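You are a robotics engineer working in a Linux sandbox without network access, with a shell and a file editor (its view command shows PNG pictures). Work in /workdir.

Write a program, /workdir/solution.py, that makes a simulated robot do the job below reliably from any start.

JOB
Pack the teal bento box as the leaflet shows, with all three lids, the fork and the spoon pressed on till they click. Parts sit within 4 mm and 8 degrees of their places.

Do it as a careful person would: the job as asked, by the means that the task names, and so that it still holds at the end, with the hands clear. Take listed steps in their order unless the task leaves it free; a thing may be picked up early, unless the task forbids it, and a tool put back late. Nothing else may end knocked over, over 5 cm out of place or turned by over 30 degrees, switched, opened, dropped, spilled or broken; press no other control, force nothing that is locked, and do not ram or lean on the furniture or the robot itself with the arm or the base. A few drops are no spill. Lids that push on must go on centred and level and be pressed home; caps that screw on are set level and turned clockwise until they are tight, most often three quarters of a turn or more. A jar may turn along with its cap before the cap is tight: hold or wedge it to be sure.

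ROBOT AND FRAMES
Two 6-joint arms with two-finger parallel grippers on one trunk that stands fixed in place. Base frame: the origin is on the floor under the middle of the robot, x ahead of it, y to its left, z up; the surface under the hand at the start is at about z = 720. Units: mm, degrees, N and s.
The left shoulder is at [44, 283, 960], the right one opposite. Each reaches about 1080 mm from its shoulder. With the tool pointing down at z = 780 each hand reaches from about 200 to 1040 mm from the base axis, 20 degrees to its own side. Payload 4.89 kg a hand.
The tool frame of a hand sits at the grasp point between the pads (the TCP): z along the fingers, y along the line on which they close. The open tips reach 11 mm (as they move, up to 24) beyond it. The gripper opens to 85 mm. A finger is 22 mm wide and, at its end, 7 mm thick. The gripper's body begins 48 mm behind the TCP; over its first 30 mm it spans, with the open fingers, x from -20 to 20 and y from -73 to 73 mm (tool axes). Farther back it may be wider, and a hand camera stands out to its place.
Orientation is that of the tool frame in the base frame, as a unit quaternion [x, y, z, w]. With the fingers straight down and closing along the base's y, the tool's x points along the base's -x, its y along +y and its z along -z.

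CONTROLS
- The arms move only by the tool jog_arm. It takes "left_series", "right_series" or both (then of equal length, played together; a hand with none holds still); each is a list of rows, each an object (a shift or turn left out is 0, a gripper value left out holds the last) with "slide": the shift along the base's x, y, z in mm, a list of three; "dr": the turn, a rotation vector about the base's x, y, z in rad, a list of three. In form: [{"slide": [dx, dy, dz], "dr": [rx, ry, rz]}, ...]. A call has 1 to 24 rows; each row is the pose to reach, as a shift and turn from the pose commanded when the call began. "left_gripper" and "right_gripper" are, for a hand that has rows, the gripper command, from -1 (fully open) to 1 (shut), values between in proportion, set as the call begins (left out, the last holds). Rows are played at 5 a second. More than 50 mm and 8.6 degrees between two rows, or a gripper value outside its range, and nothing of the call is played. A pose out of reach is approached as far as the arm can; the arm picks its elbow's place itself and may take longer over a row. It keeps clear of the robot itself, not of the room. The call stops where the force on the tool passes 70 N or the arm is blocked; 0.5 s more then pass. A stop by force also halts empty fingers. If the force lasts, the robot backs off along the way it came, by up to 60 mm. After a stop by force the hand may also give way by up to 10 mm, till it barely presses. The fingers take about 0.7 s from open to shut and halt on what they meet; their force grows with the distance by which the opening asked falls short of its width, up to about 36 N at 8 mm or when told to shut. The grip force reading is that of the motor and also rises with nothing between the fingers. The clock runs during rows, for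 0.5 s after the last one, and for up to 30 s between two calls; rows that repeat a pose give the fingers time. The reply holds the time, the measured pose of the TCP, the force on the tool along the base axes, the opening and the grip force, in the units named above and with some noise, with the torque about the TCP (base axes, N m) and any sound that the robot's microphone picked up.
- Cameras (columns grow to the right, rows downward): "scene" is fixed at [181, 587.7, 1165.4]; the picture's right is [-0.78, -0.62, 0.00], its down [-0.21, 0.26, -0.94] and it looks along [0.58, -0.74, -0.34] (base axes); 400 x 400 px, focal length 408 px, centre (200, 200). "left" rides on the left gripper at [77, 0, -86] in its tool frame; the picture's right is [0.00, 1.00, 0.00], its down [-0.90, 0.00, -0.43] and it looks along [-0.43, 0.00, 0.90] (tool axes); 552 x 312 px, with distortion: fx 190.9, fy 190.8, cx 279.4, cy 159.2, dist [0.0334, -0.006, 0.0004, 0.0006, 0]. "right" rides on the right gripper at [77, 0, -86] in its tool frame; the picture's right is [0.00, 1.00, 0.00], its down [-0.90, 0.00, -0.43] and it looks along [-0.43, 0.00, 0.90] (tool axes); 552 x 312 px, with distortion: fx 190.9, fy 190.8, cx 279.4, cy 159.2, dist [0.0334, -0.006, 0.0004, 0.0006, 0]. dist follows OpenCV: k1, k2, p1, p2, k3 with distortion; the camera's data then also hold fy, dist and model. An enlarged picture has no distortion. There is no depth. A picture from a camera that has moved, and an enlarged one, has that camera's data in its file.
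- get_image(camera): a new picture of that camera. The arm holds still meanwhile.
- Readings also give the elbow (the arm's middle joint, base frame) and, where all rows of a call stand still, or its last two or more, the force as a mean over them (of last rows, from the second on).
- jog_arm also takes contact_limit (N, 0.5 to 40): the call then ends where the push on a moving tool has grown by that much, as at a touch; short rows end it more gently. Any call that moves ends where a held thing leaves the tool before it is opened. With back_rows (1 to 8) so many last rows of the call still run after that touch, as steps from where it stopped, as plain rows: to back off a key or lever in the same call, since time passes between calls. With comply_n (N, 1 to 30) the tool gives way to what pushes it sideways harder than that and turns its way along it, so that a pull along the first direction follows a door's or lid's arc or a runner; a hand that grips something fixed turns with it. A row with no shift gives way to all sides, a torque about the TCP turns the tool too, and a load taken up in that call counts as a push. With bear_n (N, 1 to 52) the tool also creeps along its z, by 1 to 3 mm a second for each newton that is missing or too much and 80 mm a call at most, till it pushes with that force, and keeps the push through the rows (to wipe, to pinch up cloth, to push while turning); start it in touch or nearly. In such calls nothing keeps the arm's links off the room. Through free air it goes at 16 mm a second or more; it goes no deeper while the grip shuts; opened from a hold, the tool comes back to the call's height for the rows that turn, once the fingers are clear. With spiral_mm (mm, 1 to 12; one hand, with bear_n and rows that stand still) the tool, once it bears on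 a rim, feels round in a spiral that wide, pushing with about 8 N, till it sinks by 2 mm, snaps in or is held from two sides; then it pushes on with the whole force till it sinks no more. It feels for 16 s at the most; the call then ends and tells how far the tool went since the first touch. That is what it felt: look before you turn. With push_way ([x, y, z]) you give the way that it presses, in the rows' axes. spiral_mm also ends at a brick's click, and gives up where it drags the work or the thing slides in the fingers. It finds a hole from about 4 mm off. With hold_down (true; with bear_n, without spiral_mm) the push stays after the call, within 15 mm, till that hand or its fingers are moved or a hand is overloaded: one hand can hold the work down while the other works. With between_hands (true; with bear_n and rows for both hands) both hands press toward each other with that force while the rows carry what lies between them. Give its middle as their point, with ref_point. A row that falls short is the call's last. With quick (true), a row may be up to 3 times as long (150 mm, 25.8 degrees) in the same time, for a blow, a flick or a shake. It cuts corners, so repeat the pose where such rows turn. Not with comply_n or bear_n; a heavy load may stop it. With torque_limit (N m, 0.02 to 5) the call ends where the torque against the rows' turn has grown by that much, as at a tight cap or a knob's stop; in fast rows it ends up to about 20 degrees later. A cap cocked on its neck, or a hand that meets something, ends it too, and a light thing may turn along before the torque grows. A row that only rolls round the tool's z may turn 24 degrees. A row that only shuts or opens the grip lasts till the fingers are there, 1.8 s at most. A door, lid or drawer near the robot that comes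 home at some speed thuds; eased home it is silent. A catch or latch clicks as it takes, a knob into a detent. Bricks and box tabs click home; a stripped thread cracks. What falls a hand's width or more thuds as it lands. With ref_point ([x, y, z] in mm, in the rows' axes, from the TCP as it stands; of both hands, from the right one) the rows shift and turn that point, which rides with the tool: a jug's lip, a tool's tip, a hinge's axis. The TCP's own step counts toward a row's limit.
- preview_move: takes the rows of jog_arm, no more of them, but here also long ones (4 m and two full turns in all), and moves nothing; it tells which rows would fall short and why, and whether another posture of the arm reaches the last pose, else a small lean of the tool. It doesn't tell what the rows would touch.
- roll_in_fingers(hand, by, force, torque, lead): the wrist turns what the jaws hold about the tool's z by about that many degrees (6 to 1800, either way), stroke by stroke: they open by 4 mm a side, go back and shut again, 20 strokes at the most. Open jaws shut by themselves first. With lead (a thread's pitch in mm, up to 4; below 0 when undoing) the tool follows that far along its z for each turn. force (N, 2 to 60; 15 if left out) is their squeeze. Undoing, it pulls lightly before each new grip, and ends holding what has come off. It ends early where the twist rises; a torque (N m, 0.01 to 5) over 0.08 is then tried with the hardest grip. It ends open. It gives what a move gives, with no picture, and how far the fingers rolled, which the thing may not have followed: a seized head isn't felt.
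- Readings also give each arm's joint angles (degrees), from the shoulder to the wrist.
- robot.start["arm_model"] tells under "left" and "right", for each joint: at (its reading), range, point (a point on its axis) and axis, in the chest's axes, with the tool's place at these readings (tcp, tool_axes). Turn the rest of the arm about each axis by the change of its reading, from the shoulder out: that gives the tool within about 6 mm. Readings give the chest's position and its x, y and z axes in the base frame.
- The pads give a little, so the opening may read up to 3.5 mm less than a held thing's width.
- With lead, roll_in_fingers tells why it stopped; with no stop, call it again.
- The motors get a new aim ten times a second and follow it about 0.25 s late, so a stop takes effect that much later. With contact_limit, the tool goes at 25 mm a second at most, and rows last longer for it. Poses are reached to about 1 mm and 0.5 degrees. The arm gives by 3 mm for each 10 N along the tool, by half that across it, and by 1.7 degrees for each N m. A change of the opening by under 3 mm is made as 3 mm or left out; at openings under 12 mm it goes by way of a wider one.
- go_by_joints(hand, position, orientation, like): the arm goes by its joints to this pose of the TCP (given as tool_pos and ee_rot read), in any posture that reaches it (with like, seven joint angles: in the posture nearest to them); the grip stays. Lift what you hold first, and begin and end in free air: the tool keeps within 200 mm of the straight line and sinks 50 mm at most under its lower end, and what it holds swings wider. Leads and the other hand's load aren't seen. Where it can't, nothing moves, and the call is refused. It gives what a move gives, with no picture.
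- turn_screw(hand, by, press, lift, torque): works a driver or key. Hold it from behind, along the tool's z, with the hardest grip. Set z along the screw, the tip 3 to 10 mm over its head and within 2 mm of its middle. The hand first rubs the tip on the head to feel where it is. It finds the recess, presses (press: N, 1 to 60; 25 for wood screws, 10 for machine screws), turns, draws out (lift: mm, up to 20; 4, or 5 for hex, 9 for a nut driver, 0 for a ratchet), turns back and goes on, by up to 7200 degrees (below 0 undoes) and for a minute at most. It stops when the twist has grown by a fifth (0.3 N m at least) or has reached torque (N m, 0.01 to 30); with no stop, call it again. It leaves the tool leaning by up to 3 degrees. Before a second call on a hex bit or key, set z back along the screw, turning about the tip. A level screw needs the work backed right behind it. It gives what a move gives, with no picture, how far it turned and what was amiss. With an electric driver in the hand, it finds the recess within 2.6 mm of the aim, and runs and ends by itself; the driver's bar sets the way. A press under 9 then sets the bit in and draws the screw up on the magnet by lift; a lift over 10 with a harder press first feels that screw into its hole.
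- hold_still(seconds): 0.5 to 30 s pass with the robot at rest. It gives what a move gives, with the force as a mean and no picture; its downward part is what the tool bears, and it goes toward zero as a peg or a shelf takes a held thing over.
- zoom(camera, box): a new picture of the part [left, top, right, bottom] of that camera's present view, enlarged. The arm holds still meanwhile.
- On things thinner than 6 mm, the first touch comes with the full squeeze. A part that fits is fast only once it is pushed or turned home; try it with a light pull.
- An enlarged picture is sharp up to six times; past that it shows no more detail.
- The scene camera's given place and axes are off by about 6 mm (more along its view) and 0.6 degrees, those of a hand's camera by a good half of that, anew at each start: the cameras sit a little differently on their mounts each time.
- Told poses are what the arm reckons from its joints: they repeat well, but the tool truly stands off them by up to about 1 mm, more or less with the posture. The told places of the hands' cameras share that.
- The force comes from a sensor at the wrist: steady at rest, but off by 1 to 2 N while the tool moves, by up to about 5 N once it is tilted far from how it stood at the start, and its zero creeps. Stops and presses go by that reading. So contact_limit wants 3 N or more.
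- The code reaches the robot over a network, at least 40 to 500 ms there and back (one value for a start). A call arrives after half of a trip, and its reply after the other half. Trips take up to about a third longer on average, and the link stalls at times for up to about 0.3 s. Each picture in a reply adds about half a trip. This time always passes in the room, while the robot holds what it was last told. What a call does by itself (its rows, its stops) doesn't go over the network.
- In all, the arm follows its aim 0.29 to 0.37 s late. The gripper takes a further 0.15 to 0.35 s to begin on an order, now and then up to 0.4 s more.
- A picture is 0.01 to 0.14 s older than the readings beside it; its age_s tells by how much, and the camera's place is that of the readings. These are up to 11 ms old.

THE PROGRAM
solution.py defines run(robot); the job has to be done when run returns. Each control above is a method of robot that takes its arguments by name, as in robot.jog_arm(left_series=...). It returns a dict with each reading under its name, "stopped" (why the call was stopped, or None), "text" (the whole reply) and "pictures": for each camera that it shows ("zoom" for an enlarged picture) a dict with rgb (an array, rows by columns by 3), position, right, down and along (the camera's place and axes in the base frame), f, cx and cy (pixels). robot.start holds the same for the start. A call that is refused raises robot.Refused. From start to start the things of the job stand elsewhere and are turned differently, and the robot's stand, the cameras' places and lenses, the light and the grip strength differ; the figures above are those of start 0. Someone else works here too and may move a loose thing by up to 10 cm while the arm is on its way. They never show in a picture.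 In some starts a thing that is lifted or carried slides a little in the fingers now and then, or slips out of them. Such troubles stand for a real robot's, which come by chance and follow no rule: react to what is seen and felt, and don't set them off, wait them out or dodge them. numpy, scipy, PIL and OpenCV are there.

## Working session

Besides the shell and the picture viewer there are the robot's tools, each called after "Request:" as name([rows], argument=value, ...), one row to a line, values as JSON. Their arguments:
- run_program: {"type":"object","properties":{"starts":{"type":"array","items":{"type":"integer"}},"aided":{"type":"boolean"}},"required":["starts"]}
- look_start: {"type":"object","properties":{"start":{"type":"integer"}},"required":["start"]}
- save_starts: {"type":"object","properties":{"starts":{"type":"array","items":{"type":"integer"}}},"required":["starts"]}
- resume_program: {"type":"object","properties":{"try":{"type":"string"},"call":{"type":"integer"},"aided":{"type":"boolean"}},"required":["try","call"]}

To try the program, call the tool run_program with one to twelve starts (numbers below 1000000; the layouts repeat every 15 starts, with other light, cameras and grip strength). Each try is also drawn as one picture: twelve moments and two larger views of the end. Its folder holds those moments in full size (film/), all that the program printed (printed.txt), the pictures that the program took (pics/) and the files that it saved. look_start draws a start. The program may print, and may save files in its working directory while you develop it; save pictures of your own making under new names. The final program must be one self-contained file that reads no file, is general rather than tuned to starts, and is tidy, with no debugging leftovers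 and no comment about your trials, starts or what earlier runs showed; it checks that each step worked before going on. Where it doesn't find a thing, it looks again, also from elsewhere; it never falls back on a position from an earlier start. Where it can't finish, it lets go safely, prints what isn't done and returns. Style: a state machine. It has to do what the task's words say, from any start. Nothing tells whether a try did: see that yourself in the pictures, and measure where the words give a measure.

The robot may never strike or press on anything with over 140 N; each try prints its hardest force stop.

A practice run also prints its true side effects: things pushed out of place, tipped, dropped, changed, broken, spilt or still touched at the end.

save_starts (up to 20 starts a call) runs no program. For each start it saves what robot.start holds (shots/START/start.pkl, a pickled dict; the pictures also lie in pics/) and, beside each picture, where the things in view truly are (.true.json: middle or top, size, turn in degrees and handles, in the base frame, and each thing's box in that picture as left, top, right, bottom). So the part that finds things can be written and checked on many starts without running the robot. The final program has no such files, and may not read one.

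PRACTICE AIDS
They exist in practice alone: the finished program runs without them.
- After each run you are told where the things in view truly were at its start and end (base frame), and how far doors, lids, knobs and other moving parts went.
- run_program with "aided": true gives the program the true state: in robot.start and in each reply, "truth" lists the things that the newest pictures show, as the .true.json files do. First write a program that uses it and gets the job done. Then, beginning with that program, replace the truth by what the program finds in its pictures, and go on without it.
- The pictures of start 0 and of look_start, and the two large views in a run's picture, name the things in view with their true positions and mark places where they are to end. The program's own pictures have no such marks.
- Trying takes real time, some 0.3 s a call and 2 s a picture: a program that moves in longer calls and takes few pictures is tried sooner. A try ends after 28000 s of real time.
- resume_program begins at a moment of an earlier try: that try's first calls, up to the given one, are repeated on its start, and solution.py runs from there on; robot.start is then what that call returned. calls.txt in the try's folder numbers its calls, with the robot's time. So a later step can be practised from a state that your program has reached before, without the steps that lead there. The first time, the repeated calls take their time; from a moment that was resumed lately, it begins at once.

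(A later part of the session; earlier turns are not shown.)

Request:
run_program(starts=[239,261,300,301,302,303,308,313,314], aided=true)

```text
start 239: the program ran to its end; ended at 1402 s after 705 calls; force stops 0; side effects: none; picture: runs/033_start239/film.png
truly, at the start (base frame, mm): green box divider middle [817.0, 415.0, 747.0], turned -90.0 degrees; green box divider middle [817.0, 380.0, 747.0], turned -90.0 degrees; tofu spread pot middle [939.0, 293.0, 739.0], turned -23.0 degrees; pepper spread pot middle [877.0, 215.0, 743.0], turned -90.0 degrees; green broccoli cup middle [797.0, 310.0, 747.0], turned -90.0 degrees; yellow carrot cup middle [797.0, 215.0, 747.0], turned -90.0 degrees; pinwheel wrap middle [717.0, 310.0, 742.0], turned -90.0 degrees; pinwheel wrap middle [704.0, 224.0, 742.0], turned -30.0 degrees; red food pick middle [565.0, 86.0, 726.0], turned -169.0 degrees; blue ice pack middle [604.0, -73.0, 738.0], turned -44.0 degrees; purple pot lid middle [650.0, 343.0, 734.0], turned -103.0 degrees; purple pot lid middle [615.0, 207.0, 734.0], turned 37.0 degrees; green bento lid middle [829.0, -260.0, 746.0], turned -90.0 degrees; orange lunch fork middle [697.0, -256.0, 741.0], turned -90.0 degrees; pink lunch spoon middle [637.0, -256.0, 741.0], turned -90.0 degrees; white prep board middle [757.0, 20.0, 736.0], turned -90.0 degrees
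truly, at the end (base frame, mm): green box divider middle [798.0, -17.0, 751.0], turned -90.0 degrees; green box divider middle [798.0, 57.0, 751.0], turned -90.0 degrees; tofu spread pot middle [1022.0, 238.0, 734.0], turned -27.0 degrees; pepper spread pot middle [834.0, -55.0, 747.0], turned -125.0 degrees; green broccoli cup middle [797.0, 310.0, 747.0], turned -90.0 degrees; yellow carrot cup middle [797.0, 215.0, 747.0], turned -90.0 degrees; pinwheel wrap middle [717.0, 310.0, 742.0], turned -90.0 degrees; pinwheel wrap middle [704.0, 224.0, 742.0], turned -30.0 degrees; red food pick middle [565.0, 86.0, 726.0], turned -169.0 degrees; blue ice pack middle [604.0, -73.0, 738.0], turned -44.0 degrees; purple pot lid middle [650.0, 343.0, 734.0], turned -103.0 degrees; purple pot lid middle [615.0, 207.0, 734.0], turned 37.0 degrees; green bento lid middle [829.0, -260.0, 746.0], turned -90.0 degrees; orange lunch fork middle [697.0, -256.0, 741.0], turned -90.0 degrees; pink lunch spoon middle [637.0, -256.0, 741.0], turned -90.0 degrees; white prep board middle [757.0, 20.0, 736.0], turned -90.0 degrees
Trouble: injected: the held thing left the tool
Trouble: injected: the held thing left the tool
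Not done: tofu pot, pepper pot's lid, tofu pot's lid, carrot cup, broccoli cup, back wrap, front wrap, back wrap's pick, front wrap's pick, big lid, ice pack, fork, spoon

start 261: the program ran to its end; ended at 2068 s after 1013 calls; force stops 0; side effects: bento pick0 on the floor; picture: runs/033_start261/film.png
truly, at the start (base frame, mm): green box divider middle [917.0, 215.0, 747.0], turned -90.0 degrees; green box divider middle [917.0, 180.0, 747.0], turned -90.0 degrees; tofu spread pot middle [675.0, 141.0, 739.0], turned -138.0 degrees; pepper spread pot middle [817.0, -4.0, 743.0], turned 139.0 degrees; green broccoli cup middle [882.0, 75.0, 747.0], turned -76.0 degrees; yellow carrot cup middle [763.0, 193.0, 747.0], turned 20.0 degrees; pinwheel wrap middle [893.0, -12.0, 742.0], turned -22.0 degrees; red food pick middle [919.0, -321.0, 735.0], turned 115.0 degrees; pinwheel wrap middle [702.0, -138.0, 742.0], turned -95.0 degrees; red food pick middle [753.0, 102.0, 735.0], turned 10.0 degrees; blue ice pack middle [746.0, -270.0, 738.0], turned -54.0 degrees; purple pot lid middle [998.0, 39.0, 734.0], turned 92.0 degrees; purple pot lid middle [678.0, -23.0, 731.0], turned -84.0 degrees; green bento lid middle [924.0, -518.0, 746.0], turned -99.0 degrees; orange lunch fork middle [797.0, -456.0, 741.0], turned -90.0 degrees; pink lunch spoon middle [737.0, -456.0, 741.0], turned -90.0 degrees
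truly, at the end (base frame, mm): green box divider middle [898.0, -142.0, 751.0], turned -90.0 degrees; green box divider middle [899.0, -217.0, 751.0], turned -90.0 degrees; tofu spread pot middle [862.0, -254.0, 747.0], turned -132.0 degrees; pepper spread pot middle [936.0, -254.0, 747.0], turned 162.0 degrees; green broccoli cup middle [860.0, -179.0, 751.0], turned 34.0 degrees; yellow carrot cup middle [934.0, -179.0, 751.0], turned 33.0 degrees; pinwheel wrap middle [860.0, -105.0, 746.0], turned -24.0 degrees; pinwheel wrap middle [933.0, -104.0, 746.0], turned -52.0 degrees; red food pick middle [933.0, -104.0, 755.0], turned 107.0 degrees; blue ice pack middle [746.0, -270.0, 738.0], turned -54.0 degrees; purple pot lid middle [862.0, -254.0, 760.0], turned -14.0 degrees; purple pot lid middle [936.0, -254.0, 760.0], turned 0.0 degrees; green bento lid middle [924.0, -518.0, 746.0], turned -99.0 degrees; orange lunch fork middle [797.0, -456.0, 741.0], turned -90.0 degrees; pink lunch spoon middle [737.0, -456.0, 741.0], turned -90.0 degrees; white prep board middle [857.0, -180.0, 736.0], turned -90.0 degrees
Trouble: injected: the held thing left the tool
Trouble: the fingers did not get hold of the pot lid
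Trouble: injected: the held thing left the tool
Trouble: injected: the held thing left the tool
Trouble: injected: the held thing left the tool
Trouble: the fingers did not get hold of the broccoli cup
Trouble: injected: the held thing left the tool
Trouble: injected: the held thing left the tool
Not done: front wrap's pick, big lid, ice pack, fork, spoon

start 300: the program ran to its end; ended at 2290 s after 900 calls; force stops 0; side effects: none; picture: runs/033_start300/film.png
truly, at the start (base frame, mm): green box divider middle [817.0, 215.0, 747.0], turned -90.0 degrees; green box divider middle [817.0, 180.0, 747.0], turned -90.0 degrees; tofu spread pot middle [937.0, 151.0, 739.0], turned 167.0 degrees; pepper spread pot middle [895.0, 61.0, 743.0], turned -179.0 degrees; green broccoli cup middle [699.0, 211.0, 747.0], turned -168.0 degrees; yellow carrot cup middle [817.0, -12.0, 747.0], turned -21.0 degrees; pinwheel wrap middle [652.0, 137.0, 742.0], turned 86.0 degrees; red food pick middle [606.0, -187.0, 735.0], turned 97.0 degrees; pinwheel wrap middle [631.0, 55.0, 742.0], turned 63.0 degrees; red food pick middle [699.0, 17.0, 735.0], turned 34.0 degrees; blue ice pack middle [664.0, -265.0, 738.0], turned -104.0 degrees; purple pot lid middle [795.0, 101.0, 734.0], turned -39.0 degrees; purple pot lid middle [622.0, -41.0, 734.0], turned -10.0 degrees; green bento lid middle [825.0, -448.0, 746.0], turned 83.0 degrees; orange lunch fork middle [697.0, -456.0, 741.0], turned -90.0 degrees; pink lunch spoon middle [637.0, -456.0, 741.0], turned -90.0 degrees
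truly, at the end (base frame, mm): green box divider middle [798.0, -143.0, 751.0], turned -90.0 degrees; green box divider middle [798.0, -217.0, 751.0], turned -90.0 degrees; tofu spread pot middle [760.0, -254.0, 747.0], turned 121.0 degrees; pepper spread pot middle [835.0, -256.0, 747.0], turned 103.0 degrees; green broccoli cup middle [699.0, 211.0, 747.0], turned -168.0 degrees; yellow carrot cup middle [817.0, -12.0, 747.0], turned -21.0 degrees; pinwheel wrap middle [652.0, 137.0, 742.0], turned 86.0 degrees; red food pick middle [606.0, -185.0, 735.0], turned 97.0 degrees; pinwheel wrap middle [631.0, 55.0, 742.0], turned 63.0 degrees; red food pick middle [700.0, 18.0, 735.0], turned 34.0 degrees; blue ice pack middle [664.0, -265.0, 738.0], turned -104.0 degrees; purple pot lid middle [956.0, -123.0, 725.0], turned -102.0 degrees; purple pot lid middle [835.0, -256.0, 760.0], turned 62.0 degrees; green bento lid middle [825.0, -448.0, 746.0], turned 83.0 degrees; orange lunch fork middle [697.0, -456.0, 741.0], turned -90.0 degrees; pink lunch spoon middle [637.0, -456.0, 741.0], turned -90.0 degrees
Trouble: stopped in row 12 (right hand): the held thing left the tool; the commanded pose is now the measured one
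Not done: tofu pot's lid, carrot cup, broccoli cup, back wrap, front wrap, back wrap's pick, front wrap's pick, big lid, ice pack, fork, spoon

start 301: the program ran to its end; ended at 1297 s after 610 calls; force stops 0; side effects: none; picture: runs/033_start301/film.png
truly, at the start (base frame, mm): green box divider middle [867.0, 265.0, 747.0], turned -90.0 degrees; green box divider middle [867.0, 230.0, 747.0], turned -90.0 degrees; tofu spread pot middle [986.0, 177.0, 739.0], turned 94.0 degrees; pepper spread pot middle [936.0, 46.0, 743.0], turned 36.0 degrees; green broccoli cup middle [863.0, 158.0, 747.0], turned -81.0 degrees; yellow carrot cup middle [664.0, 218.0, 747.0], turned -14.0 degrees; pinwheel wrap middle [652.0, -99.0, 742.0], turned 2.0 degrees; red food pick middle [769.0, 103.0, 735.0], turned 91.0 degrees; pinwheel wrap middle [822.0, 83.0, 742.0], turned 77.0 degrees; red food pick middle [835.0, 37.0, 735.0], turned -84.0 degrees; blue ice pack middle [674.0, -224.0, 738.0], turned 32.0 degrees; purple pot lid middle [744.0, 191.0, 734.0], turned 78.0 degrees; purple pot lid middle [650.0, 43.0, 734.0], turned 167.0 degrees; green bento lid middle [901.0, -455.0, 746.0], turned -88.0 degrees; orange lunch fork middle [747.0, -406.0, 741.0], turned -90.0 degrees; pink lunch spoon middle [687.0, -406.0, 741.0], turned -90.0 degrees
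truly, at the end (base frame, mm): green box divider middle [847.0, -167.0, 751.0], turned -90.0 degrees; green box divider middle [847.0, -93.0, 751.0], turned -90.0 degrees; tofu spread pot middle [986.0, 177.0, 739.0], turned 94.0 degrees; pepper spread pot middle [1005.0, -102.0, 734.0], turned 18.0 degrees; green broccoli cup middle [863.0, 158.0, 747.0], turned -81.0 degrees; yellow carrot cup middle [664.0, 218.0, 747.0], turned -14.0 degrees; pinwheel wrap middle [652.0, -99.0, 742.0], turned 2.0 degrees; red food pick middle [769.0, 105.0, 735.0], turned 91.0 degrees; pinwheel wrap middle [822.0, 83.0, 742.0], turned 77.0 degrees; red food pick middle [835.0, 39.0, 735.0], turned -84.0 degrees; blue ice pack middle [674.0, -224.0, 738.0], turned 32.0 degrees; purple pot lid middle [744.0, 191.0, 734.0], turned 78.0 degrees; purple pot lid middle [650.0, 43.0, 734.0], turned 167.0 degrees; green bento lid middle [901.0, -455.0, 746.0], turned -88.0 degrees; orange lunch fork middle [747.0, -406.0, 741.0], turned -90.0 degrees; pink lunch spoon middle [687.0, -406.0, 741.0], turned -90.0 degrees
Not done: pepper pot, tofu pot, pepper pot's lid, tofu pot's lid, carrot cup, broccoli cup, back wrap, front wrap, back wrap's pick, front wrap's pick, big lid, ice pack, fork, spoon

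start 302: the program ran to its end; ended at 1211 s after 578 calls; force stops 0; side effects: none; picture: runs/033_start302/film.png
truly, at the start (base frame, mm): green box divider middle [817.0, 365.0, 747.0], turned -90.0 degrees; green box divider middle [817.0, 330.0, 747.0], turned -90.0 degrees; tofu spread pot middle [714.0, 245.0, 743.0], turned -101.0 degrees; pepper spread pot middle [909.0, 161.0, 743.0], turned -14.0 degrees; green broccoli cup middle [835.0, 238.0, 747.0], turned -147.0 degrees; yellow carrot cup middle [797.0, 165.0, 747.0], turned -90.0 degrees; pinwheel wrap middle [611.0, 295.0, 742.0], turned -12.0 degrees; red food pick middle [706.0, 318.0, 735.0], turned 95.0 degrees; pinwheel wrap middle [706.0, 128.0, 742.0], turned -155.0 degrees; red food pick middle [778.0, -164.0, 735.0], turned 107.0 degrees; blue ice pack middle [607.0, -122.0, 738.0], turned 71.0 degrees; purple pot lid middle [914.0, 252.0, 734.0], turned 177.0 degrees; purple pot lid middle [609.0, 108.0, 734.0], turned 92.0 degrees; green bento lid middle [848.0, -373.0, 746.0], turned 95.0 degrees; orange lunch fork middle [697.0, -306.0, 741.0], turned -90.0 degrees; pink lunch spoon middle [637.0, -306.0, 741.0], turned -90.0 degrees
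truly, at the end (base frame, mm): green box divider middle [798.0, 7.0, 751.0], turned -90.0 degrees; green box divider middle [797.0, -67.0, 751.0], turned -90.0 degrees; tofu spread pot middle [714.0, 245.0, 743.0], turned -101.0 degrees; pepper spread pot middle [955.0, 58.0, 734.0], turned -42.0 degrees; green broccoli cup middle [835.0, 238.0, 747.0], turned -147.0 degrees; yellow carrot cup middle [797.0, 165.0, 747.0], turned -90.0 degrees; pinwheel wrap middle [611.0, 295.0, 742.0], turned -12.0 degrees; red food pick middle [706.0, 316.0, 735.0], turned 95.0 degrees; pinwheel wrap middle [706.0, 128.0, 742.0], turned -155.0 degrees; red food pick middle [777.0, -163.0, 735.0], turned 107.0 degrees; blue ice pack middle [607.0, -122.0, 738.0], turned 71.0 degrees; purple pot lid middle [914.0, 252.0, 734.0], turned 176.0 degrees; purple pot lid middle [609.0, 108.0, 734.0], turned 92.0 degrees; green bento lid middle [848.0, -373.0, 746.0], turned 95.0 degrees; orange lunch fork middle [697.0, -306.0, 741.0], turned -90.0 degrees; pink lunch spoon middle [637.0, -306.0, 741.0], turned -90.0 degrees
Not done: pepper pot, tofu pot, pepper pot's lid, tofu pot's lid, carrot cup, broccoli cup, back wrap, front wrap, back wrap's pick, front wrap's pick, big lid, ice pack, fork, spoon

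start 303: the program ran to its end; ended at 1670 s after 756 calls; force stops 0; side effects: none; picture: runs/033_start303/film.png
truly, at the start (base frame, mm): green box divider middle [817.0, 315.0, 747.0], turned -90.0 degrees; green box divider middle [817.0, 280.0, 747.0], turned -90.0 degrees; tofu spread pot middle [935.0, 203.0, 739.0], turned 64.0 degrees; pepper spread pot middle [877.0, 115.0, 743.0], turned -90.0 degrees; green broccoli cup middle [790.0, 229.0, 747.0], turned -61.0 degrees; yellow carrot cup middle [653.0, 279.0, 747.0], turned 172.0 degrees; pinwheel wrap middle [708.0, 134.0, 742.0], turned 92.0 degrees; red food pick middle [817.0, 121.0, 735.0], turned -127.0 degrees; pinwheel wrap middle [581.0, 254.0, 739.0], turned 21.0 degrees; red food pick middle [790.0, 61.0, 735.0], turned 173.0 degrees; blue ice pack middle [614.0, -195.0, 738.0], turned 57.0 degrees; purple pot lid middle [586.0, -45.0, 732.0], turned -91.0 degrees; purple pot lid middle [616.0, 93.0, 734.0], turned -103.0 degrees; green bento lid middle [829.0, -360.0, 746.0], turned -90.0 degrees; orange lunch fork middle [697.0, -356.0, 741.0], turned -90.0 degrees; pink lunch spoon middle [637.0, -356.0, 741.0], turned -90.0 degrees
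truly, at the end (base frame, mm): green box divider middle [798.0, -43.0, 751.0], turned -90.0 degrees; green box divider middle [798.0, -117.0, 751.0], turned -90.0 degrees; tofu spread pot middle [760.0, -154.0, 747.0], turned -18.0 degrees; pepper spread pot middle [835.0, -153.0, 747.0], turned -70.0 degrees; green broccoli cup middle [790.0, 229.0, 747.0], turned -61.0 degrees; yellow carrot cup middle [653.0, 279.0, 747.0], turned 172.0 degrees; pinwheel wrap middle [708.0, 134.0, 742.0], turned 92.0 degrees; red food pick middle [818.0, 122.0, 735.0], turned -127.0 degrees; pinwheel wrap middle [581.0, 254.0, 739.0], turned 21.0 degrees; red food pick middle [788.0, 61.0, 735.0], turned 173.0 degrees; blue ice pack middle [614.0, -195.0, 738.0], turned 57.0 degrees; purple pot lid middle [950.0, -106.0, 725.0], turned 32.0 degrees; purple pot lid middle [835.0, -153.0, 760.0], turned -178.0 degrees; green bento lid middle [829.0, -360.0, 746.0], turned -90.0 degrees; orange lunch fork middle [697.0, -356.0, 741.0], turned -90.0 degrees; pink lunch spoon middle [637.0, -356.0, 741.0], turned -90.0 degrees
Trouble: the pepper pot met something on its way down
Trouble: the pepper pot met something on its way down
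Trouble: the pepper pot met something on its way down
Trouble: the pepper pot met something on its way down
Trouble: the pepper pot met something on its way down
Trouble: the pepper pot met something on its way down
Trouble: the pepper pot met something on its way down
Trouble: the pepper pot met something on its way down
Not done: tofu pot's lid, carrot cup, broccoli cup, back wrap, front wrap, back wrap's pick, front wrap's pick, big lid, ice pack, fork, spoon

start 308: the program ran to its end; ended at 1433 s after 582 calls; force stops 0; side effects: none; picture: runs/033_start308/film.png
truly, at the start (base frame, mm): green box divider middle [817.0, 365.0, 747.0], turned -90.0 degrees; green box divider middle [817.0, 330.0, 747.0], turned -90.0 degrees; tofu spread pot middle [934.0, 250.0, 740.0], turned -5.0 degrees; pepper spread pot middle [580.0, 12.0, 740.0], turned 115.0 degrees; green broccoli cup middle [799.0, 276.0, 747.0], turned 139.0 degrees; yellow carrot cup middle [797.0, 165.0, 747.0], turned -90.0 degrees; pinwheel wrap middle [704.0, 202.0, 742.0], turned 93.0 degrees; red food pick middle [621.0, 67.0, 735.0], turned -115.0 degrees; pinwheel wrap middle [621.0, 311.0, 742.0], turned -60.0 degrees; red food pick middle [632.0, -54.0, 735.0], turned -86.0 degrees; blue ice pack middle [634.0, -115.0, 738.0], turned 169.0 degrees; purple pot lid middle [714.0, 272.0, 734.0], turned 167.0 degrees; purple pot lid middle [637.0, 125.0, 734.0], turned 90.0 degrees; green bento lid middle [829.0, -310.0, 746.0], turned -90.0 degrees; orange lunch fork middle [697.0, -306.0, 741.0], turned -90.0 degrees; pink lunch spoon middle [637.0, -306.0, 741.0], turned -90.0 degrees
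truly, at the end (base frame, mm): green box divider middle [797.0, -67.0, 751.0], turned -90.0 degrees; green box divider middle [798.0, 7.0, 751.0], turned -90.0 degrees; tofu spread pot middle [934.0, 250.0, 740.0], turned -5.0 degrees; pepper spread pot middle [954.0, -224.0, 734.0], turned 90.0 degrees; green broccoli cup middle [799.0, 276.0, 747.0], turned 139.0 degrees; yellow carrot cup middle [797.0, 165.0, 747.0], turned -90.0 degrees; pinwheel wrap middle [704.0, 202.0, 742.0], turned 93.0 degrees; red food pick middle [622.0, 68.0, 735.0], turned -115.0 degrees; pinwheel wrap middle [621.0, 311.0, 742.0], turned -60.0 degrees; red food pick middle [632.0, -52.0, 735.0], turned -87.0 degrees; blue ice pack middle [634.0, -115.0, 738.0], turned 169.0 degrees; purple pot lid middle [714.0, 272.0, 734.0], turned 167.0 degrees; purple pot lid middle [637.0, 125.0, 734.0], turned 90.0 degrees; green bento lid middle [850.0, -386.0, 745.0], turned 0.0 degrees; orange lunch fork middle [697.0, -306.0, 741.0], turned -90.0 degrees; pink lunch spoon middle [637.0, -306.0, 741.0], turned -90.0 degrees
Not done: pepper pot, tofu pot, pepper pot's lid, tofu pot's lid, carrot cup, broccoli cup, back wrap, front wrap, back wrap's pick, front wrap's pick, big lid, ice pack, fork, spoon

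start 313: the program ran to its end; ended at 1746 s after 729 calls; force stops 0; side effects: none; picture: runs/033_start313/film.png
truly, at the start (base frame, mm): green box divider middle [817.0, 265.0, 747.0], turned -90.0 degrees; green box divider middle [817.0, 230.0, 747.0], turned -90.0 degrees; tofu spread pot middle [931.0, 179.0, 740.0], turned -85.0 degrees; pepper spread pot middle [909.0, 61.0, 743.0], turned -84.0 degrees; green broccoli cup middle [797.0, 160.0, 747.0], turned -90.0 degrees; yellow carrot cup middle [619.0, 29.0, 747.0], turned -144.0 degrees; pinwheel wrap middle [723.0, 190.0, 742.0], turned -79.0 degrees; red food pick middle [821.0, 55.0, 735.0], turned -38.0 degrees; pinwheel wrap middle [703.0, 252.0, 742.0], turned 103.0 degrees; red food pick middle [584.0, 178.0, 726.0], turned -1.0 degrees; blue ice pack middle [636.0, -212.0, 738.0], turned -46.0 degrees; purple pot lid middle [645.0, 175.0, 734.0], turned 107.0 degrees; purple pot lid middle [717.0, 43.0, 734.0], turned 162.0 degrees; green bento lid middle [822.0, -467.0, 746.0], turned 83.0 degrees; orange lunch fork middle [697.0, -406.0, 741.0], turned -90.0 degrees; pink lunch spoon middle [637.0, -406.0, 741.0], turned -90.0 degrees
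truly, at the end (base frame, mm): green box divider middle [798.0, -93.0, 751.0], turned -90.0 degrees; green box divider middle [798.0, -167.0, 751.0], turned -90.0 degrees; tofu spread pot middle [760.0, -204.0, 747.0], turned -74.0 degrees; pepper spread pot middle [835.0, -205.0, 747.0], turned -73.0 degrees; green broccoli cup middle [797.0, 160.0, 747.0], turned -90.0 degrees; yellow carrot cup middle [619.0, 29.0, 747.0], turned -144.0 degrees; pinwheel wrap middle [723.0, 190.0, 742.0], turned -79.0 degrees; red food pick middle [821.0, 55.0, 735.0], turned -38.0 degrees; pinwheel wrap middle [703.0, 252.0, 742.0], turned 103.0 degrees; red food pick middle [584.0, 178.0, 726.0], turned -1.0 degrees; blue ice pack middle [636.0, -212.0, 738.0], turned -46.0 degrees; purple pot lid middle [835.0, -205.0, 760.0], turned 110.0 degrees; purple pot lid middle [955.0, -253.0, 725.0], turned 96.0 degrees; green bento lid middle [822.0, -467.0, 746.0], turned 83.0 degrees; orange lunch fork middle [697.0, -406.0, 741.0], turned -90.0 degrees; pink lunch spoon middle [637.0, -406.0, 741.0], turned -90.0 degrees
Not done: tofu pot's lid, carrot cup, broccoli cup, back wrap, front wrap, back wrap's pick, front wrap's pick, big lid, ice pack, fork, spoon

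start 314: the program ran to its end; ended at 1946 s after 946 calls; force stops 0; side effects: none; picture: runs/033_start314/film.png
truly, at the start (base frame, mm): green box divider middle [817.0, 415.0, 747.0], turned -90.0 degrees; green box divider middle [817.0, 380.0, 747.0], turned -90.0 degrees; tofu spread pot middle [939.0, 293.0, 739.0], turned -23.0 degrees; pepper spread pot middle [877.0, 215.0, 743.0], turned -90.0 degrees; green broccoli cup middle [797.0, 310.0, 747.0], turned -90.0 degrees; yellow carrot cup middle [797.0, 215.0, 747.0], turned -90.0 degrees; pinwheel wrap middle [717.0, 310.0, 742.0], turned -90.0 degrees; pinwheel wrap middle [704.0, 224.0, 742.0], turned -30.0 degrees; red food pick middle [565.0, 86.0, 726.0], turned -169.0 degrees; blue ice pack middle [604.0, -73.0, 738.0], turned -44.0 degrees; purple pot lid middle [650.0, 343.0, 734.0], turned -103.0 degrees; purple pot lid middle [615.0, 207.0, 734.0], turned 37.0 degrees; green bento lid middle [829.0, -260.0, 746.0], turned -90.0 degrees; orange lunch fork middle [697.0, -256.0, 741.0], turned -90.0 degrees; pink lunch spoon middle [637.0, -256.0, 741.0], turned -90.0 degrees; red pusher middle [692.0, 590.0, 763.0], turned -90.0 degrees
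truly, at the end (base frame, mm): green box divider middle [798.0, 57.0, 751.0], turned -90.0 degrees; green box divider middle [797.0, -16.0, 751.0], turned -90.0 degrees; tofu spread pot middle [760.0, -54.0, 747.0], turned -89.0 degrees; pepper spread pot middle [834.0, -55.0, 747.0], turned -142.0 degrees; green broccoli cup middle [760.0, 20.0, 751.0], turned -145.0 degrees; yellow carrot cup middle [834.0, 20.0, 751.0], turned -37.0 degrees; pinwheel wrap middle [834.0, 95.0, 746.0], turned -139.0 degrees; pinwheel wrap middle [950.0, 226.0, 733.0], turned -45.0 degrees; red food pick middle [565.0, 86.0, 726.0], turned -169.0 degrees; blue ice pack middle [604.0, -73.0, 738.0], turned -44.0 degrees; purple pot lid middle [760.0, -54.0, 760.0], turned -69.0 degrees; purple pot lid middle [834.0, -55.0, 760.0], turned -35.0 degrees; green bento lid middle [829.0, -260.0, 746.0], turned -90.0 degrees; orange lunch fork middle [697.0, -256.0, 741.0], turned -90.0 degrees; pink lunch spoon middle [637.0, -256.0, 741.0], turned -90.0 degrees; white prep board middle [757.0, 20.0, 736.0], turned -90.0 degrees
Trouble: the pepper pot met something on its way down
Trouble: the pepper pot met something on its way down
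Trouble: the pepper pot met something on its way down
Trouble: the pepper pot met something on its way down
Trouble: the pepper pot met something on its way down
Trouble: the pepper pot met something on its way down
Trouble: the pepper pot met something on its way down
Trouble: the pepper pot met something on its way down
Trouble: 'tilt'
Trouble: 'tilt'
Trouble: 'tilt'
Trouble: 'tilt'
Trouble: 'tilt'
Trouble: 'tilt'
Trouble: 'tilt'
Trouble: 'tilt'
Not done: front wrap, back wrap's pick, front wrap's pick, big lid, ice pack, fork, spoon
```

```bash
cd /workdir; for s in 239 302 301; do echo "--- $s"; grep -E "=====|!!|INJECT|PUSH|SLIDE|examined|found|believable|search#" runs/033_start$s/log.txt | cut -c1-150 | tail -n +5 | head -22; done
```

```text
--- 239
  76   found [('divide', 820, 382, 746)]
  85      search#0 [29, 30, 31, 32] m 0.98 fit#13
  85   examined divider judge [818.8 381.9 746.6] lean 6 TRUE green box divider [818.0, 381.0, 747.0] 6 -90.0
  93 ===== right divider try 3 L cost 3.0   w 3 room 10.0 tilt 1 0 [817.2 415.6 746.9]
 114 ===== left divider try 1 L cost 2.6   w 3 room 14.0 tilt 6 0 [818.8 381.9 746.6]
 122   INJECT divider f 0.20 [818.8 383.  807.2] box [ 21.5 362.5  78.1]
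 123   !! Blocked('injected: the held thing left the tool')
 145   found [('divide', 817, 340, 738)]
 155      search#1 [52, 53, 54, 55] m 0.97 fit#47
 155   examined divider judge [816.7 339.7 745.5] lean 24 TRUE green box divider [816.0, 340.0, 746.0] 25 -90.0
 163 ===== left divider try 3 L cost 5.9   w 3 room 14.0 tilt 24 0 [816.7 339.7 745.5]
 180 ===== pepper pot try 1 L cost 5.9   w 47 room 14.0 tilt 8 8 [878.1 215.6 743.1]
 198 ===== tofu pot try 1 L cost 12.2   w 47 room 7.0 tilt 29 32 [941.2 294.3 736.8]
 202      believable tofu pot False m 0.00 share 0.00
 219   found [('tofu p', 951, 144, 779)]
 229      search#2 [78, 79, 80, 81] None
 229   examined tofu pot survey [951.4 144.5 779. ] lean 0 TRUE tofu spread pot [1022.0, 238.0, 734.0] 0 -27.0
 248   found [('tofu p', 725, 318, 758)]
 257      search#3 [90, 91, 92, 93] None
 257   examined tofu pot survey [725.3 318.4 758.3] lean 0 TRUE purple pot lid [650.0, 343.0, 734.0] 0 -103.0
 274   found [('tofu p', 949, 126, 779)]
 284      search#4 [102, 103, 104, 105] None
--- 302
  93   INJECT behind pepper pot 152.94918215120444 55.0131284497387 4.113765740621327
 122      believable tofu pot True m 0.49 share 1.00
 122   found [('pepper', 949, 27, 734)]
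 132      search#0 [42, 43, 44, 45] None
 132   examined pepper pot survey [949.9  24.4 734.2] lean 0 TRUE pepper spread pot [950.0, 24.0, 734.0] 0 -27.0
 151   found [('pepper', 961, 24, 777)]
 162      search#1 [54, 55, 56, 57] m 1.00 fit#163
 162   examined pepper pot judge [950.4  24.  734.2] lean 0 TRUE pepper spread pot [950.0, 24.0, 734.0] 0 -27.0
 162   PUSH pepper pot L cost 15.7 way [-13.4  51.3   0. ] from [950.4  24.  734.2] tilt 20
 176      search#2 [58, 59, 60, 61] None
 176   examined pepper pot survey [942.4  54.6 734.2] lean 0 TRUE pepper spread pot [955.0, 58.0, 734.0] 0 -42.0
 194   found [('pepper', 952, 64, 744)]
 204      search#3 [70, 71, 72, 73] None
 204   examined pepper pot survey [952.9  61.3 744.3] lean 14 TRUE pepper spread pot [955.0, 58.0, 734.0] 0 -42.0
 222   found [('pepper', 947, 60, 762)]
 232      search#4 [82, 83, 84, 85] None
 232   examined pepper pot survey [948.   58.2 762.2] lean 1 TRUE pepper spread pot [955.0, 58.0, 734.0] 0 -42.0
 250      believable tofu pot True m 0.51 share 1.00
 250   found [('pepper', 936, 88, 750)]
 260      search#5 [94, 95, 96, 97] None
 260   examined pepper pot survey [937.9  85.5 750. ] lean 0 TRUE pepper spread pot [955.0, 58.0, 734.0] 0 -42.0
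 279   found [('pepper', 953, 48, 759)]
--- 301
  96   INJECT behind pepper pot 156.63575658732165 27.850155315613733 3.3301955735564728
 125   found [('pepper', 1004, -102, 734)]
 135      search#0 [42, 43, 44, 45] None
 135   examined pepper pot survey [1004.2 -101.6  734.3] lean 0 TRUE pepper spread pot [1005.0, -102.0, 734.0] 0 18.0
 154   found [('pepper', 1005, -101, 735)]
 164      search#1 [54, 55, 56, 57] None
 164   examined pepper pot survey [1005.3 -100.9  735.2] lean 2 TRUE pepper spread pot [1005.0, -102.0, 734.0] 0 18.0
 183   found [('pepper', 1013, -94, 789)]
 194      search#2 [66, 67, 68, 69] None
 194   examined pepper pot survey [1013.1  -93.7  789.2] lean 0 TRUE pepper spread pot [1005.0, -102.0, 734.0] 0 18.0
 213   found [('pepper', 1005, -101, 736)]
 224      search#3 [78, 79, 80, 81] None
 224   examined pepper pot survey [1005.4 -100.7  736.1] lean 4 TRUE pepper spread pot [1005.0, -102.0, 734.0] 0 18.0
 242   found [('pepper', 975, -116, 750)]
 251      search#4 [90, 91, 92, 93] None
 251   examined pepper pot survey [ 975.1 -115.6  750.2] lean 0 TRUE pepper spread pot [1005.0, -102.0, 734.0] 0 18.0
 270   found [('pepper', 1005, -102, 735)]
 281      search#5 [102, 103, 104, 105] None
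 281   examined pepper pot survey [1005.  -101.   735.3] lean 1 TRUE pepper spread pot [1005.0, -102.0, 734.0] 0 18.0
 300   found [('pepper', 975, -88, 750)]
 310      search#6 [114, 115, 116, 117] None
 310   examined pepper pot survey [975.1 -87.6 750.2] lean 0 TRUE pepper spread pot [1005.0, -102.0, 734.0] 0 18.0
```

```bash
cd /workdir; cat src/g_find.py; grep -n "terrain" src/c_vision.py
```

```text
# ---------------------------------------------------------------------------------------------
# Finding the box and the parts
# ---------------------------------------------------------------------------------------------

def find_box(view):
    """The box's pose from one picture, or None."""
    teal = ((view.mask("teal") > 0.5) & (view.clear > 0)).astype(np.uint8)
    count, labels, stats, _ = cv2.connectedComponentsWithStats(teal)
    for label in 1 + np.argsort(-stats[1:count, cv2.CC_STAT_AREA])[:3]:
        points = view.on_level(np.argwhere(labels == label)[:, ::-1], BOARD_Z + RIM / 2)
        middle, _, angle = cv2.minAreaRect(points[:, :2].astype(np.float32))
        starts = [shift(*middle, BOARD_Z) @ turn("z", (about + 90) % 180 - 90) for about in (angle, angle + 90)]
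        best = max((fit(BOX, start, [view], (30, 30, 8, 0, 0, 10), 25) for start in starts), key=lambda one: one.match)
        if best.match > 0.55 and best.shown > 0.6:
            return shift(z=BOARD_Z - best.pose[2, 3]) @ best.pose
    return None


def calibrate(views, box):
    """Fits the camera's mount and the box's pose to pictures of the box and the hand's own pads."""
    def errors(values):
        for view in views + pad_views:
            view.set_mount(values[:7])
        pose = nudged(box, values[7:])
        return np.concatenate([edge_errors(edges, pose, view) for edges, view in zip(on_box, views)]
                              + [edge_errors(edges, view.tool, view) for edges, view in zip(on_pads, pad_views)])

    spread = np.array([4, 4, 4, 0.01, 0.01, 0.01, 0.004, 15, 15, 0.3, 1e-6, 1e-6, 0.03])
    values, pad_views = np.zeros(13), [copy(view) for view in views]
    for reach in (12, 9, 6, 4, 3, 2, 1.5, 1.2):
        on_box, on_pads = [], []
        for view, pad_view in zip(views, pad_views):
            bodies = finger_bodies(view.width)
            for one, hiding, margin in ((view, bodies, reach / 2), (pad_view, bodies[2:], 1.0)):
                one.set_mount(values[:7])
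                one.clear = np.ones_like(one.clear)
                for body in hiding:
                    one.hide(apply(one.tool, body), margin)
            on_box.append(find_edges(BOX, nudged(box, values[7:]), view, reach))
            on_pads.append(find_edges(Outline(DARK, bodies[:2], shade=1), view.tool, pad_view, reach * 0.7))
        values = solve(errors, values, spread, reach / 2)
    seen = sum(edges["seen"] for edges in on_box + on_pads)
    return values[:7], Fit(nudged(box, values[7:]), np.sum(np.abs(errors(values)) < 0.8) / max(seen, 1), 1.0)


def plainest(*fits):
    """The first of the fits that matches about as well as any."""
    best = max(one.match for one in fits)
    return next(one for one in fits if one.match >= best - 0.05 - 0.3 * (1 - best))


def levelled(kind, pose, levels=()):
    """The pose, turned level about the thing's middle and set down on the nearest of the levels."""
    frame = resting_frame(kind, pose)[1]
    middle = apply(inverse(frame) @ pose, kind.middle)
    flat = shift(*apply(pose, kind.middle)) @ turn("z", heading(frame)) @ shift(*-middle)
    flat[2, 3] = min(levels, key=lambda level: abs(level - flat[2, 3]), default=flat[2, 3])
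    return flat @ inverse(frame) @ pose


def measure(kind, pose, views, terrain, levels, reach=8.0):
    """Fits a thing near the pose: flat on one of the levels, unless it plainly lies otherwise."""
    def fit_from(start, reach, rise, tilt):
        return fit(kind.outline, start, views, (reach, reach, rise, tilt, tilt, 10), reach, terrain)

    level = fit_from(levelled(kind, pose), reach, 4, 0)
    free = max(fit_from(level.pose, 2.4, 3, 10), fit_from(pose, 3, 3, 10), fit_from(pose, reach, reach, 10),
               key=lambda one: one.match)
    level = max(level, fit_from(levelled(kind, free.pose), 2.4, 3, 0), key=lambda one: one.match)
    possible = [one for one in (level, free) if apply(one.pose, kind.points)[:, 2].min() > min(levels) - 2.5]
    return plainest(fit_from(levelled(kind, level.pose, levels), 2.4, 0, 0), *possible)


def measure_held(kind, held, width, view, others):
    """Fits a thing between the pads, where it may have slid or even swung; poses are in the tool frame."""
    def fit_within(spread, reach):
        return fit(kind.outline, view.tool @ held @ shape, [view], spread, reach, axes=view.tool[:3, :3])

    view = without_lookalikes(view, kind, others)
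    squash = min((view.width + 1.2) / width, 1) if kind.give else 1
    shape = pose_of(rotation=held[:3, :3].T @ np.diag([1, squash, 1]) @ held[:3, :3])
    shape = shift(*kind.middle) @ shape @ shift(*-kind.middle)
    slides = [fit_within((3, 0.1, 3, 0, 0, 0), reach) for reach in (6, 12)]
    askew = fit_within((0.7, 0.7, 0.5, 1, 0, 1), 3)
    slid = plainest(fit_within((0.5, 0.1, 0.2, 0, 0, 0), 2), *(one for one in slides if one.match > 0.7), askew)
    swung = plainest(*(fit_within((size, 0.3, size, 1, 2.5 * size, 1), reach) for size, reach in ((4, 4), (6, 9), (10, 18))))
    swing = math.degrees(np.linalg.norm(turn_between(slid.pose, swung.pose)))
    best = swung if swung.match > max(slid.match + 0.05 + 0.015 * min(swing, 16), 0.7) else slid
    return Fit(inverse(view.tool) @ best.pose @ np.linalg.inv(shape), best.match, best.shown)


def colour_share(kind, pose, views, terrain):
    """The share of the thing's visible inside that has its colours, in the view that shows most of them."""
    points = apply(pose, kind.filling)
    shares = [0.0]
    for view in views:
        pixels = view.project(points)
        seen = (view.sample(view.clear, pixels) > 0.99) & terrain.shows(points, view.eye)
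        if seen.mean() > 0.3:
            shares.append(float(view.sample(view.mask(*kind.outline.colours), pixels)[seen].mean()))
    return max(shares)


def believable(kind, found, views, terrain):
    """Whether a fit's outline lies on edges; a patchy one will do if the colour is right throughout."""
    return found.match >= max(0.35, 0.78 - 0.6 * colour_share(kind, found.pose, views, terrain))


def still_there(thing, views, terrain):
    """False if the views plainly show that the thing is no longer where it was."""
    points = apply(thing.pose, thing.kind.skin)
    if np.mean(terrain.height(points) > points[:, 2]) > 0.7:
        return True
    found = fit(thing.kind.outline, thing.pose, views, (2, 2, 0, 0, 0, 2), 3, terrain)
    return found.shown < 0.25 or (distance(found.pose, thing.pose) < 3 and believable(thing.kind, found, views, terrain))


def apart(box, other):
    """How far the box's corners lie apart in two poses."""
    return np.linalg.norm(apply(box, OPEN_BOX.points) - apply(other, OPEN_BOX.points), axis=1).max()


def measure_box(box, views):
    """The pose of the open box, if the views show that it has been pushed; else the given pose."""
    found = fit(BOX, box, views, (8, 8, 0, 0, 0, 4), 8)
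    if found.match < 0.6:
        others = [fit(BOX, start, views, (8, 8, 0, 0, 0, 4), 8) for start in map(find_box, views) if start is not None]
        found = max([found] + others, key=lambda one: one.match)
    pose = max((found.pose @ turn("z", about) for about in (0, 180)), key=lambda pose: pose[:3, 0] @ box[:3, 0])
    return pose if found.match > 0.55 and apart(pose, box) > 1.5 else box


def without_lookalikes(view, kind, things, streaked=False):
    """The view, with the things that have the kind's colours marked as hiding what they cover.

    If asked, so are those that are only `streaked` with them, save where a solid patch of the colours shows.
    """
    masked, colours = copy(view), view.mask(*kind.outline.colours)
    masked.clear = view.clear.copy()
    for thing in things:
        pixels = view.project(apply(thing.pose, thing.kind.skin))
        similar = thing.kind is kind or view.sample(colours - 0.4, pixels) @ view.sample(view.clear, pixels) > 0
        similar |= streaked and (kind, thing.kind) == (BROCCOLI_CUP, DIVIDER)
        if (similar or streaked and (kind, thing.kind) == (PICK, WRAP)) and view.depth(thing.middle) > thing.kind.radius + 20:
            before = masked.clear.copy()
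            for body in thing.bodies():
                masked.hide(body, 1.5)
            if not similar:
                size = math.ceil(6 * view.focal / view.depth(thing.middle))
                patches = cv2.morphologyEx((colours > 0.5).astype(np.uint8), cv2.MORPH_OPEN, np.ones((size, size)))
                masked.clear = np.where(widened(patches, size // 2), before, masked.clear)
    return masked


class Likeness:
    """Rates many poses of a thing at once by how its colours fill the views around a spot."""

    WAYS = circle(1, 0, 12)[:, :2]

    def __init__(self, kind, spot, views, terrain):
        self.kind, self.corner = kind, spot[:2] - (kind.radius + 90)
        ticks = np.arange(0, 2 * kind.radius + 180, 1.5)
        cells = block(ticks + self.corner[0], ticks + self.corner[1], (0,))
        self.heights = terrain.height(cells).reshape(len(ticks), -1).astype(np.float32)
        self.sights = [sight for sight in (self.sight(view, spot) for view in views) if sight]

    def ground(self, points):
        cells = np.clip(np.round((points[..., :2] - self.corner) / 1.5).astype(int), 0, len(self.heights) - 1)
        return self.heights[cells[..., 0], cells[..., 1]]

    def sight(self, view, spot):
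        """What a view tells: the thing's blob, the distance from it, and down to what height each pixel sees."""
        scale = view.focal / view.depth(spot)
        blob = ((view.mask(*self.kind.outline.colours) > 0.5) & (view.clear > 0)).astype(np.uint8)
        blob = cv2.morphologyEx(blob, cv2.MORPH_OPEN, np.ones((3, 3)))
        _, labels, stats, middles = cv2.connectedComponentsWithStats(cv2.morphologyEx(blob, cv2.MORPH_CLOSE, np.ones((5, 5))))
        areas = stats[:, cv2.CC_STAT_AREA] / scale ** 2
        areas *= np.linalg.norm(middles - view.project(spot), axis=1) / scale < self.kind.radius + 30
        areas[0] = 0
        if areas.max() < 25:
            return None
        blob = (areas > 0.2 * areas.max())[labels]
        outside = cv2.distanceTransform((~blob & (view.clear > 0)).astype(np.uint8), cv2.DIST_L2, 3) / scale
        pixels = np.argwhere(np.ones_like(blob[::3, ::3]))[:, ::-1] * 3
        floor = np.full(len(pixels), TABLE_Z - 20, np.float32)
        for z in np.arange(self.heights.min(), min(self.heights.max(), BOARD_Z + 90), 1.5):
            floor[self.ground(view.on_level(pixels, z)) >= z - 0.1] = z
        floor = cv2.resize(floor.reshape(blob[::3, ::3].shape), None, fx=3, fy=3, interpolation=cv2.INTER_NEAREST)
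        inside = np.argwhere(blob)[:, ::-1]
        return view, scale, outside, floor, (inside @ self.WAYS.T).max(axis=0), inside.mean(axis=0)

    def middle(self):
        """The point nearest to the rays through the middles of the blobs."""
        matrix, target = 1e-4 * np.eye(3), np.zeros(3)
        for view, *_, pixel in self.sights:
            point = view.on_level(pixel, BOARD_Z + 20)[0]
            off_ray = np.eye(3) - 0.98 * np.outer(*[unit(point - view.eye)] * 2)
            matrix, target = matrix + off_ray, target + (off_ray + 1e-4 * np.eye(3) / len(self.sights)) @ point
        return np.linalg.solve(matrix, target)

    def misfit(self, poses):
        """Roughly in mm: how far the thing sticks out of the blobs, falls short of them, sinks in or floats."""
        points = self.kind.skin @ np.swapaxes(poses[:, :3, :3], 1, 2) + poses[:, None, :3, 3]
        heights = points[..., 2] - self.ground(points)
        total = np.zeros(len(poses))
        for view, scale, outside, floor, reach, _ in self.sights:
            pixels = view.project(points)
            seen = points[..., 2] > view.sample(floor, pixels) - 4
            total += 3 * np.mean(np.where(seen, np.minimum(view.sample(outside, pixels), 12), 0.2), axis=1)
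            total += np.mean(np.clip((reach - (pixels @ self.WAYS.T).max(axis=1)) / scale, 0, 12), axis=1)
        sunk, floating = np.clip(-heights - 4, 0, 6).mean(axis=1), np.clip(heights.min(axis=1) - 2, 0, 15)
        return total / len(self.sights) + 2 * sunk + 0.15 * floating

    def best_poses(self, count):
        """Lets a crowd of poses creep toward a better fit; returns the best that differ from each other."""
        def strewn(poses, mm, degrees):
            turns = Rotation.from_rotvec(random.normal(0, math.radians(degrees), (len(poses), 3))).as_matrix()
            moved = poses.copy()
            moved[:, :3, :3] = turns @ poses[:, :3, :3]
            moved[:, :3, 3] += (poses - moved)[:, :3, :3] @ self.kind.middle + random.normal(0, mm, (len(poses), 3))
            return moved

        random = np.random.default_rng(0)
        crowd = strewn(np.repeat(shift(*(self.middle() - self.kind.middle))[None], 4000, axis=0), 3, 360)
        crowd = crowd[np.argsort(self.misfit(crowd))[:60]]
        for size in np.geomspace(7, 0.4, 16):
            brood = np.stack([crowd] + [strewn(crowd, size, min(2.2 * size, 70 * size / self.kind.radius)) for _ in range(24)])
            misfits = self.misfit(brood.reshape(-1, 4, 4)).reshape(brood.shape[:2])
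            crowd = brood[misfits.argmin(axis=0), np.arange(len(crowd))]
        best = []
        for pose in crowd[np.argsort(misfits.min(axis=0))]:
            gaps = [cdist(apply(pose, self.kind.skin), apply(other, self.kind.skin)).min(axis=1).mean() for other in best]
            if len(best) < count and min(gaps, default=np.inf) > 0.14 * self.kind.radius:
                best.append(pose)
        return best


def pinwheel_on_top(pose, views):
    """How plainly the views show red and green stripes on a wrap's top and none on its underside; below 0 the reverse."""
    votes = 0.0
    for view, (z, outward) in product(views, ((25.5, 1), (0, -1))):
        face = apply(pose, np.vstack([circle(radius, z) for radius in np.arange(5, 16, 0.8)]))
        facing = outward * pose[:3, 2] @ unit(view.eye - face.mean(axis=0))
        pixels = view.project(face)
        seen = (view.sample(view.clear, pixels) > 0.99) & (view.sample(view.mask("warm"), pixels) > 0.3)
        if facing > 0.1 and seen.mean() > 0.3:
            red, green, _ = view.sample(view.rgb, pixels)[seen].T
            stripes = np.ptp(np.percentile((red - green) / (red + green + 0.2), (15, 85)))
            votes += outward * facing * seen.mean() * (min(stripes, 0.12) - 0.06)
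    return votes


def wrong_way_up(kind, pose, views):
    """Whether the views belie the pose of a wrap, or of a pot lid: its top is plain, while its underside has a rim."""
    if kind is WRAP:
        return pinwheel_on_top(pose, views) < 0
    if kind is not POT_LID or abs(pose[2, 2]) < 0.4:
        return False
    upright = pose[2, 2] > 0
    rings = apply(pose, [circle(radius, 9.5 * upright) for radius in (21.5, 22.5, 23.5, 24.5, 25.3)])
    values = np.hstack([view.sample(view.hsv[..., 2], view.project(rings)) for view in views])
    return upright == (np.median(np.ptp(values, axis=0) / (values.max(axis=0) + 0.01)) > 0.15)


def search_pose(kind, spot, views, terrain, levels, hints=()):
    """The fit of a thing that lies at one of the hinted poses, or else anyhow near the spot; or None."""
    likeness = Likeness(kind, spot, views, terrain)
    if not likeness.sights:
        return None
    hinted = [measure(kind, hint, views, terrain, [hint[2, 3]], 4.0) for hint in hints]
    hinted = [one for one in hinted if one.match > 0.4 and colour_share(kind, one.pose, views, terrain) > 0.8]
    flips = [UPRIGHT, OVERTURNED] + [turn("z", 180), turn("y", 180)] * (kind is BIG_LID)
    starts = [kind.turned(pose, flip) for pose in likeness.best_poses(4) for flip in flips
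              if not (kind.reversible or kind is BIG_LID) or (pose @ flip)[2, 2] >= 0]
    fits = [measure(kind, start, views, terrain, levels, 4.0) for start in starts]
    misfits = likeness.misfit(np.array([one.pose for one in hinted + fits]))
    scores = [one.match - misfit / 8 + 0.02 * one.pose[2, 2] - 0.6 * wrong_way_up(kind, one.pose, views) + 0.2 * (number < len(hinted))
              for number, (one, misfit) in enumerate(zip(hinted + fits, misfits))]
    best = int(np.argmax(scores))
    return (hinted + fits)[best] if scores[best] > 0.15 or best < len(hinted) else None


CELL = 2.0


def footprint(bodies, shape, origin):
    """The cells that the bodies cover, seen from above, in a map that begins at `origin`."""
    cells = np.zeros(shape, np.uint8)
    for body in bodies:
        corners = np.round(16 * (body[:, :2] - origin)[:, ::-1] / CELL).astype(np.int32)
        cv2.fillConvexPoly(cells, cv2.convexHull(corners), 1, shift=4)
    return cells


def widened(cells, margin):
    return cv2.dilate(cells, np.ones((2 * margin + 1,) * 2, np.uint8))


@cache
def stencils(kind):
    """The poses in which a thing is laid out about the origin, each with a filter that answers to it."""
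    half = math.ceil(kind.radius / CELL) + 5
    found = []
    for about in range(0, 360, 15) if kind is PICK else range(0, min(360 // len(kind.turns), 180), 6):
        pose = turn("z", about) @ kind.rests[0].pose
        inside = footprint([apply(pose, body) for body in kind.outline.bodies], (2 * half + 1,) * 2, -half * CELL)
        ring = widened(inside, 4) - inside
        found.append((pose, (inside / inside.sum() - 0.6 * ring / ring.sum()).astype(np.float32)))
    return found


class TableMap:
    """The table seen from above, put together from several views."""

    def __init__(self, views, board, box, things):
        self.views, self.board, self.things = views, board, list(things)
        self.terrain = Terrain(board, box, things)
        xs, ys = np.arange(-280, 260, CELL), np.arange(-480, 480, CELL)
        cells = block(xs, ys, (0,)).reshape(len(xs), len(ys), 3)
        self.origin = cells[0, 0, :2].copy()
        self.leaflet = (cells[..., 0] > 160) & (np.abs(cells[..., 1]) < 270)
        self.ground = apply(board, cells)
        heights = self.terrain.height(self.ground).astype(np.float32)
        self.ground[..., 2] = cv2.medianBlur(cv2.morphologyEx(heights, cv2.MORPH_OPEN, np.ones((8, 8))), 3)

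    def count(self, kind):
        return sum(thing.kind is kind for thing in self.things)

    def cells_of(self, bodies):
        return footprint([apply(inverse(self.board), body) for body in bodies], self.leaflet.shape, self.origin)

    def colour(self, views, colours, height):
        """How much of the colours lies at that height over each cell, known things and the leaflet aside."""
        total, weight = 0.0, 0.01
        for view in views:
            pixels = view.project(self.ground + height * UP)
            clear = view.sample(view.clear, pixels)
            total, weight = total + clear * view.sample(view.mask(*colours), pixels), weight + clear
        colour = total / weight * ~self.leaflet
        for thing in self.things:
            cells = self.cells_of(thing.bodies())
            if np.sum(colour * cells) > 0.2 * cells.sum():
                colour *= 1 - widened(cells, 2)
        return colour

    def likely_poses(self, kind, count):
        poses, filters = zip(*stencils(kind))
        colour = self.colour(self.views, kind.colours, apply(poses[0], kind.outline.bodies[0])[:, 2].mean())
        scores = np.array([cv2.filter2D(colour, -1, one, borderType=cv2.BORDER_CONSTANT) for one in filters])
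        best, found = scores.max(axis=0), []
        while len(found) < count and best.max() > 0.15:
            cell = np.unravel_index(np.argmax(best), best.shape)
            rest = poses[np.argmax(scores[:, cell[0], cell[1]])]
            found.append(pose_of(self.ground[cell], self.board[:3, :3]) @ rest)
            best[widened(self.cells_of([apply(found[-1], kind.points)]), 6) > 0] = 0
        return found

    def confirm(self, kind, pose):
        """The best fit of a thing at the pose, either way round; None unless outline and colour agree."""
        views = [view for view in self.views
                 if view.sample(view.clear, view.project(apply(pose, kind.filling))).mean() > 0.3]
        if not views:
            return None
        middle = shift(*apply(pose, kind.middle))
        lopsided = len(kind.turns) == 1 or kind is PICK
        starts = [middle @ turn("z", about) @ inverse(middle) @ pose for about in (0, 180)[:1 + lopsided]]
        best = max((fit(kind.outline, start, views, (8, 8, 5, 6, 6, 8), 8, self.terrain) for start in starts),
                   key=lambda one: one.match)
        return best if best.match > 0.45 and colour_share(kind, best.pose, views, self.terrain) > 0.65 else None

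    def find(self, kind, count):
        """Adds up to `count` things of the kind, lying as they are laid out, to the known things."""
        fits = [self.confirm(kind, pose) for pose in self.likely_poses(kind, count + 2)]
        for one in sorted(filter(None, fits), key=lambda one: -one.match):
            thing = Thing(kind, one.pose, afar=True)
            if count and all(np.linalg.norm(thing.middle - other.middle) > 12 for other in self.things):
                self.things.append(thing)
                count -= 1

    def guess(self, kind, blanks):
        """Adds a vague thing where most of the kind's colour is left, away from the spots that proved blank.

        Tells whether there is such a place.
        """
        views, guesses = [without_lookalikes(view, kind, self.things, True) for view in self.views], []
        for height in (3, 15, 30):
            colour = self.colour(views, kind.outline.colours, height)
            colour = cv2.GaussianBlur(colour, (0, 0), min(kind.radius / 3, 12) / CELL)
            for blank in blanks:
                colour *= np.linalg.norm(self.ground - blank, axis=2) > 35
            cell = np.unravel_index(np.argmax(colour), colour.shape)
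            guesses.append((colour[cell], self.ground[cell] + height * UP))
        share, spot = max(guesses, key=lambda guess: guess[0])
        if share > 0.04:
            self.things.append(Thing(kind, shift(*(spot - kind.middle)), vague=True))
        return share > 0.04
161:def find_edges(outline, pose, view, reach, terrain=None):
185:    if terrain is not None:
186:        seen &= terrain.shows(world, view.eye)
219:def fit(outline, pose, views, spread, reach, terrain=None, axes=np.eye(3)):
233:        found = [find_edges(outline, moved(values), view, span, terrain) for view in views]
```

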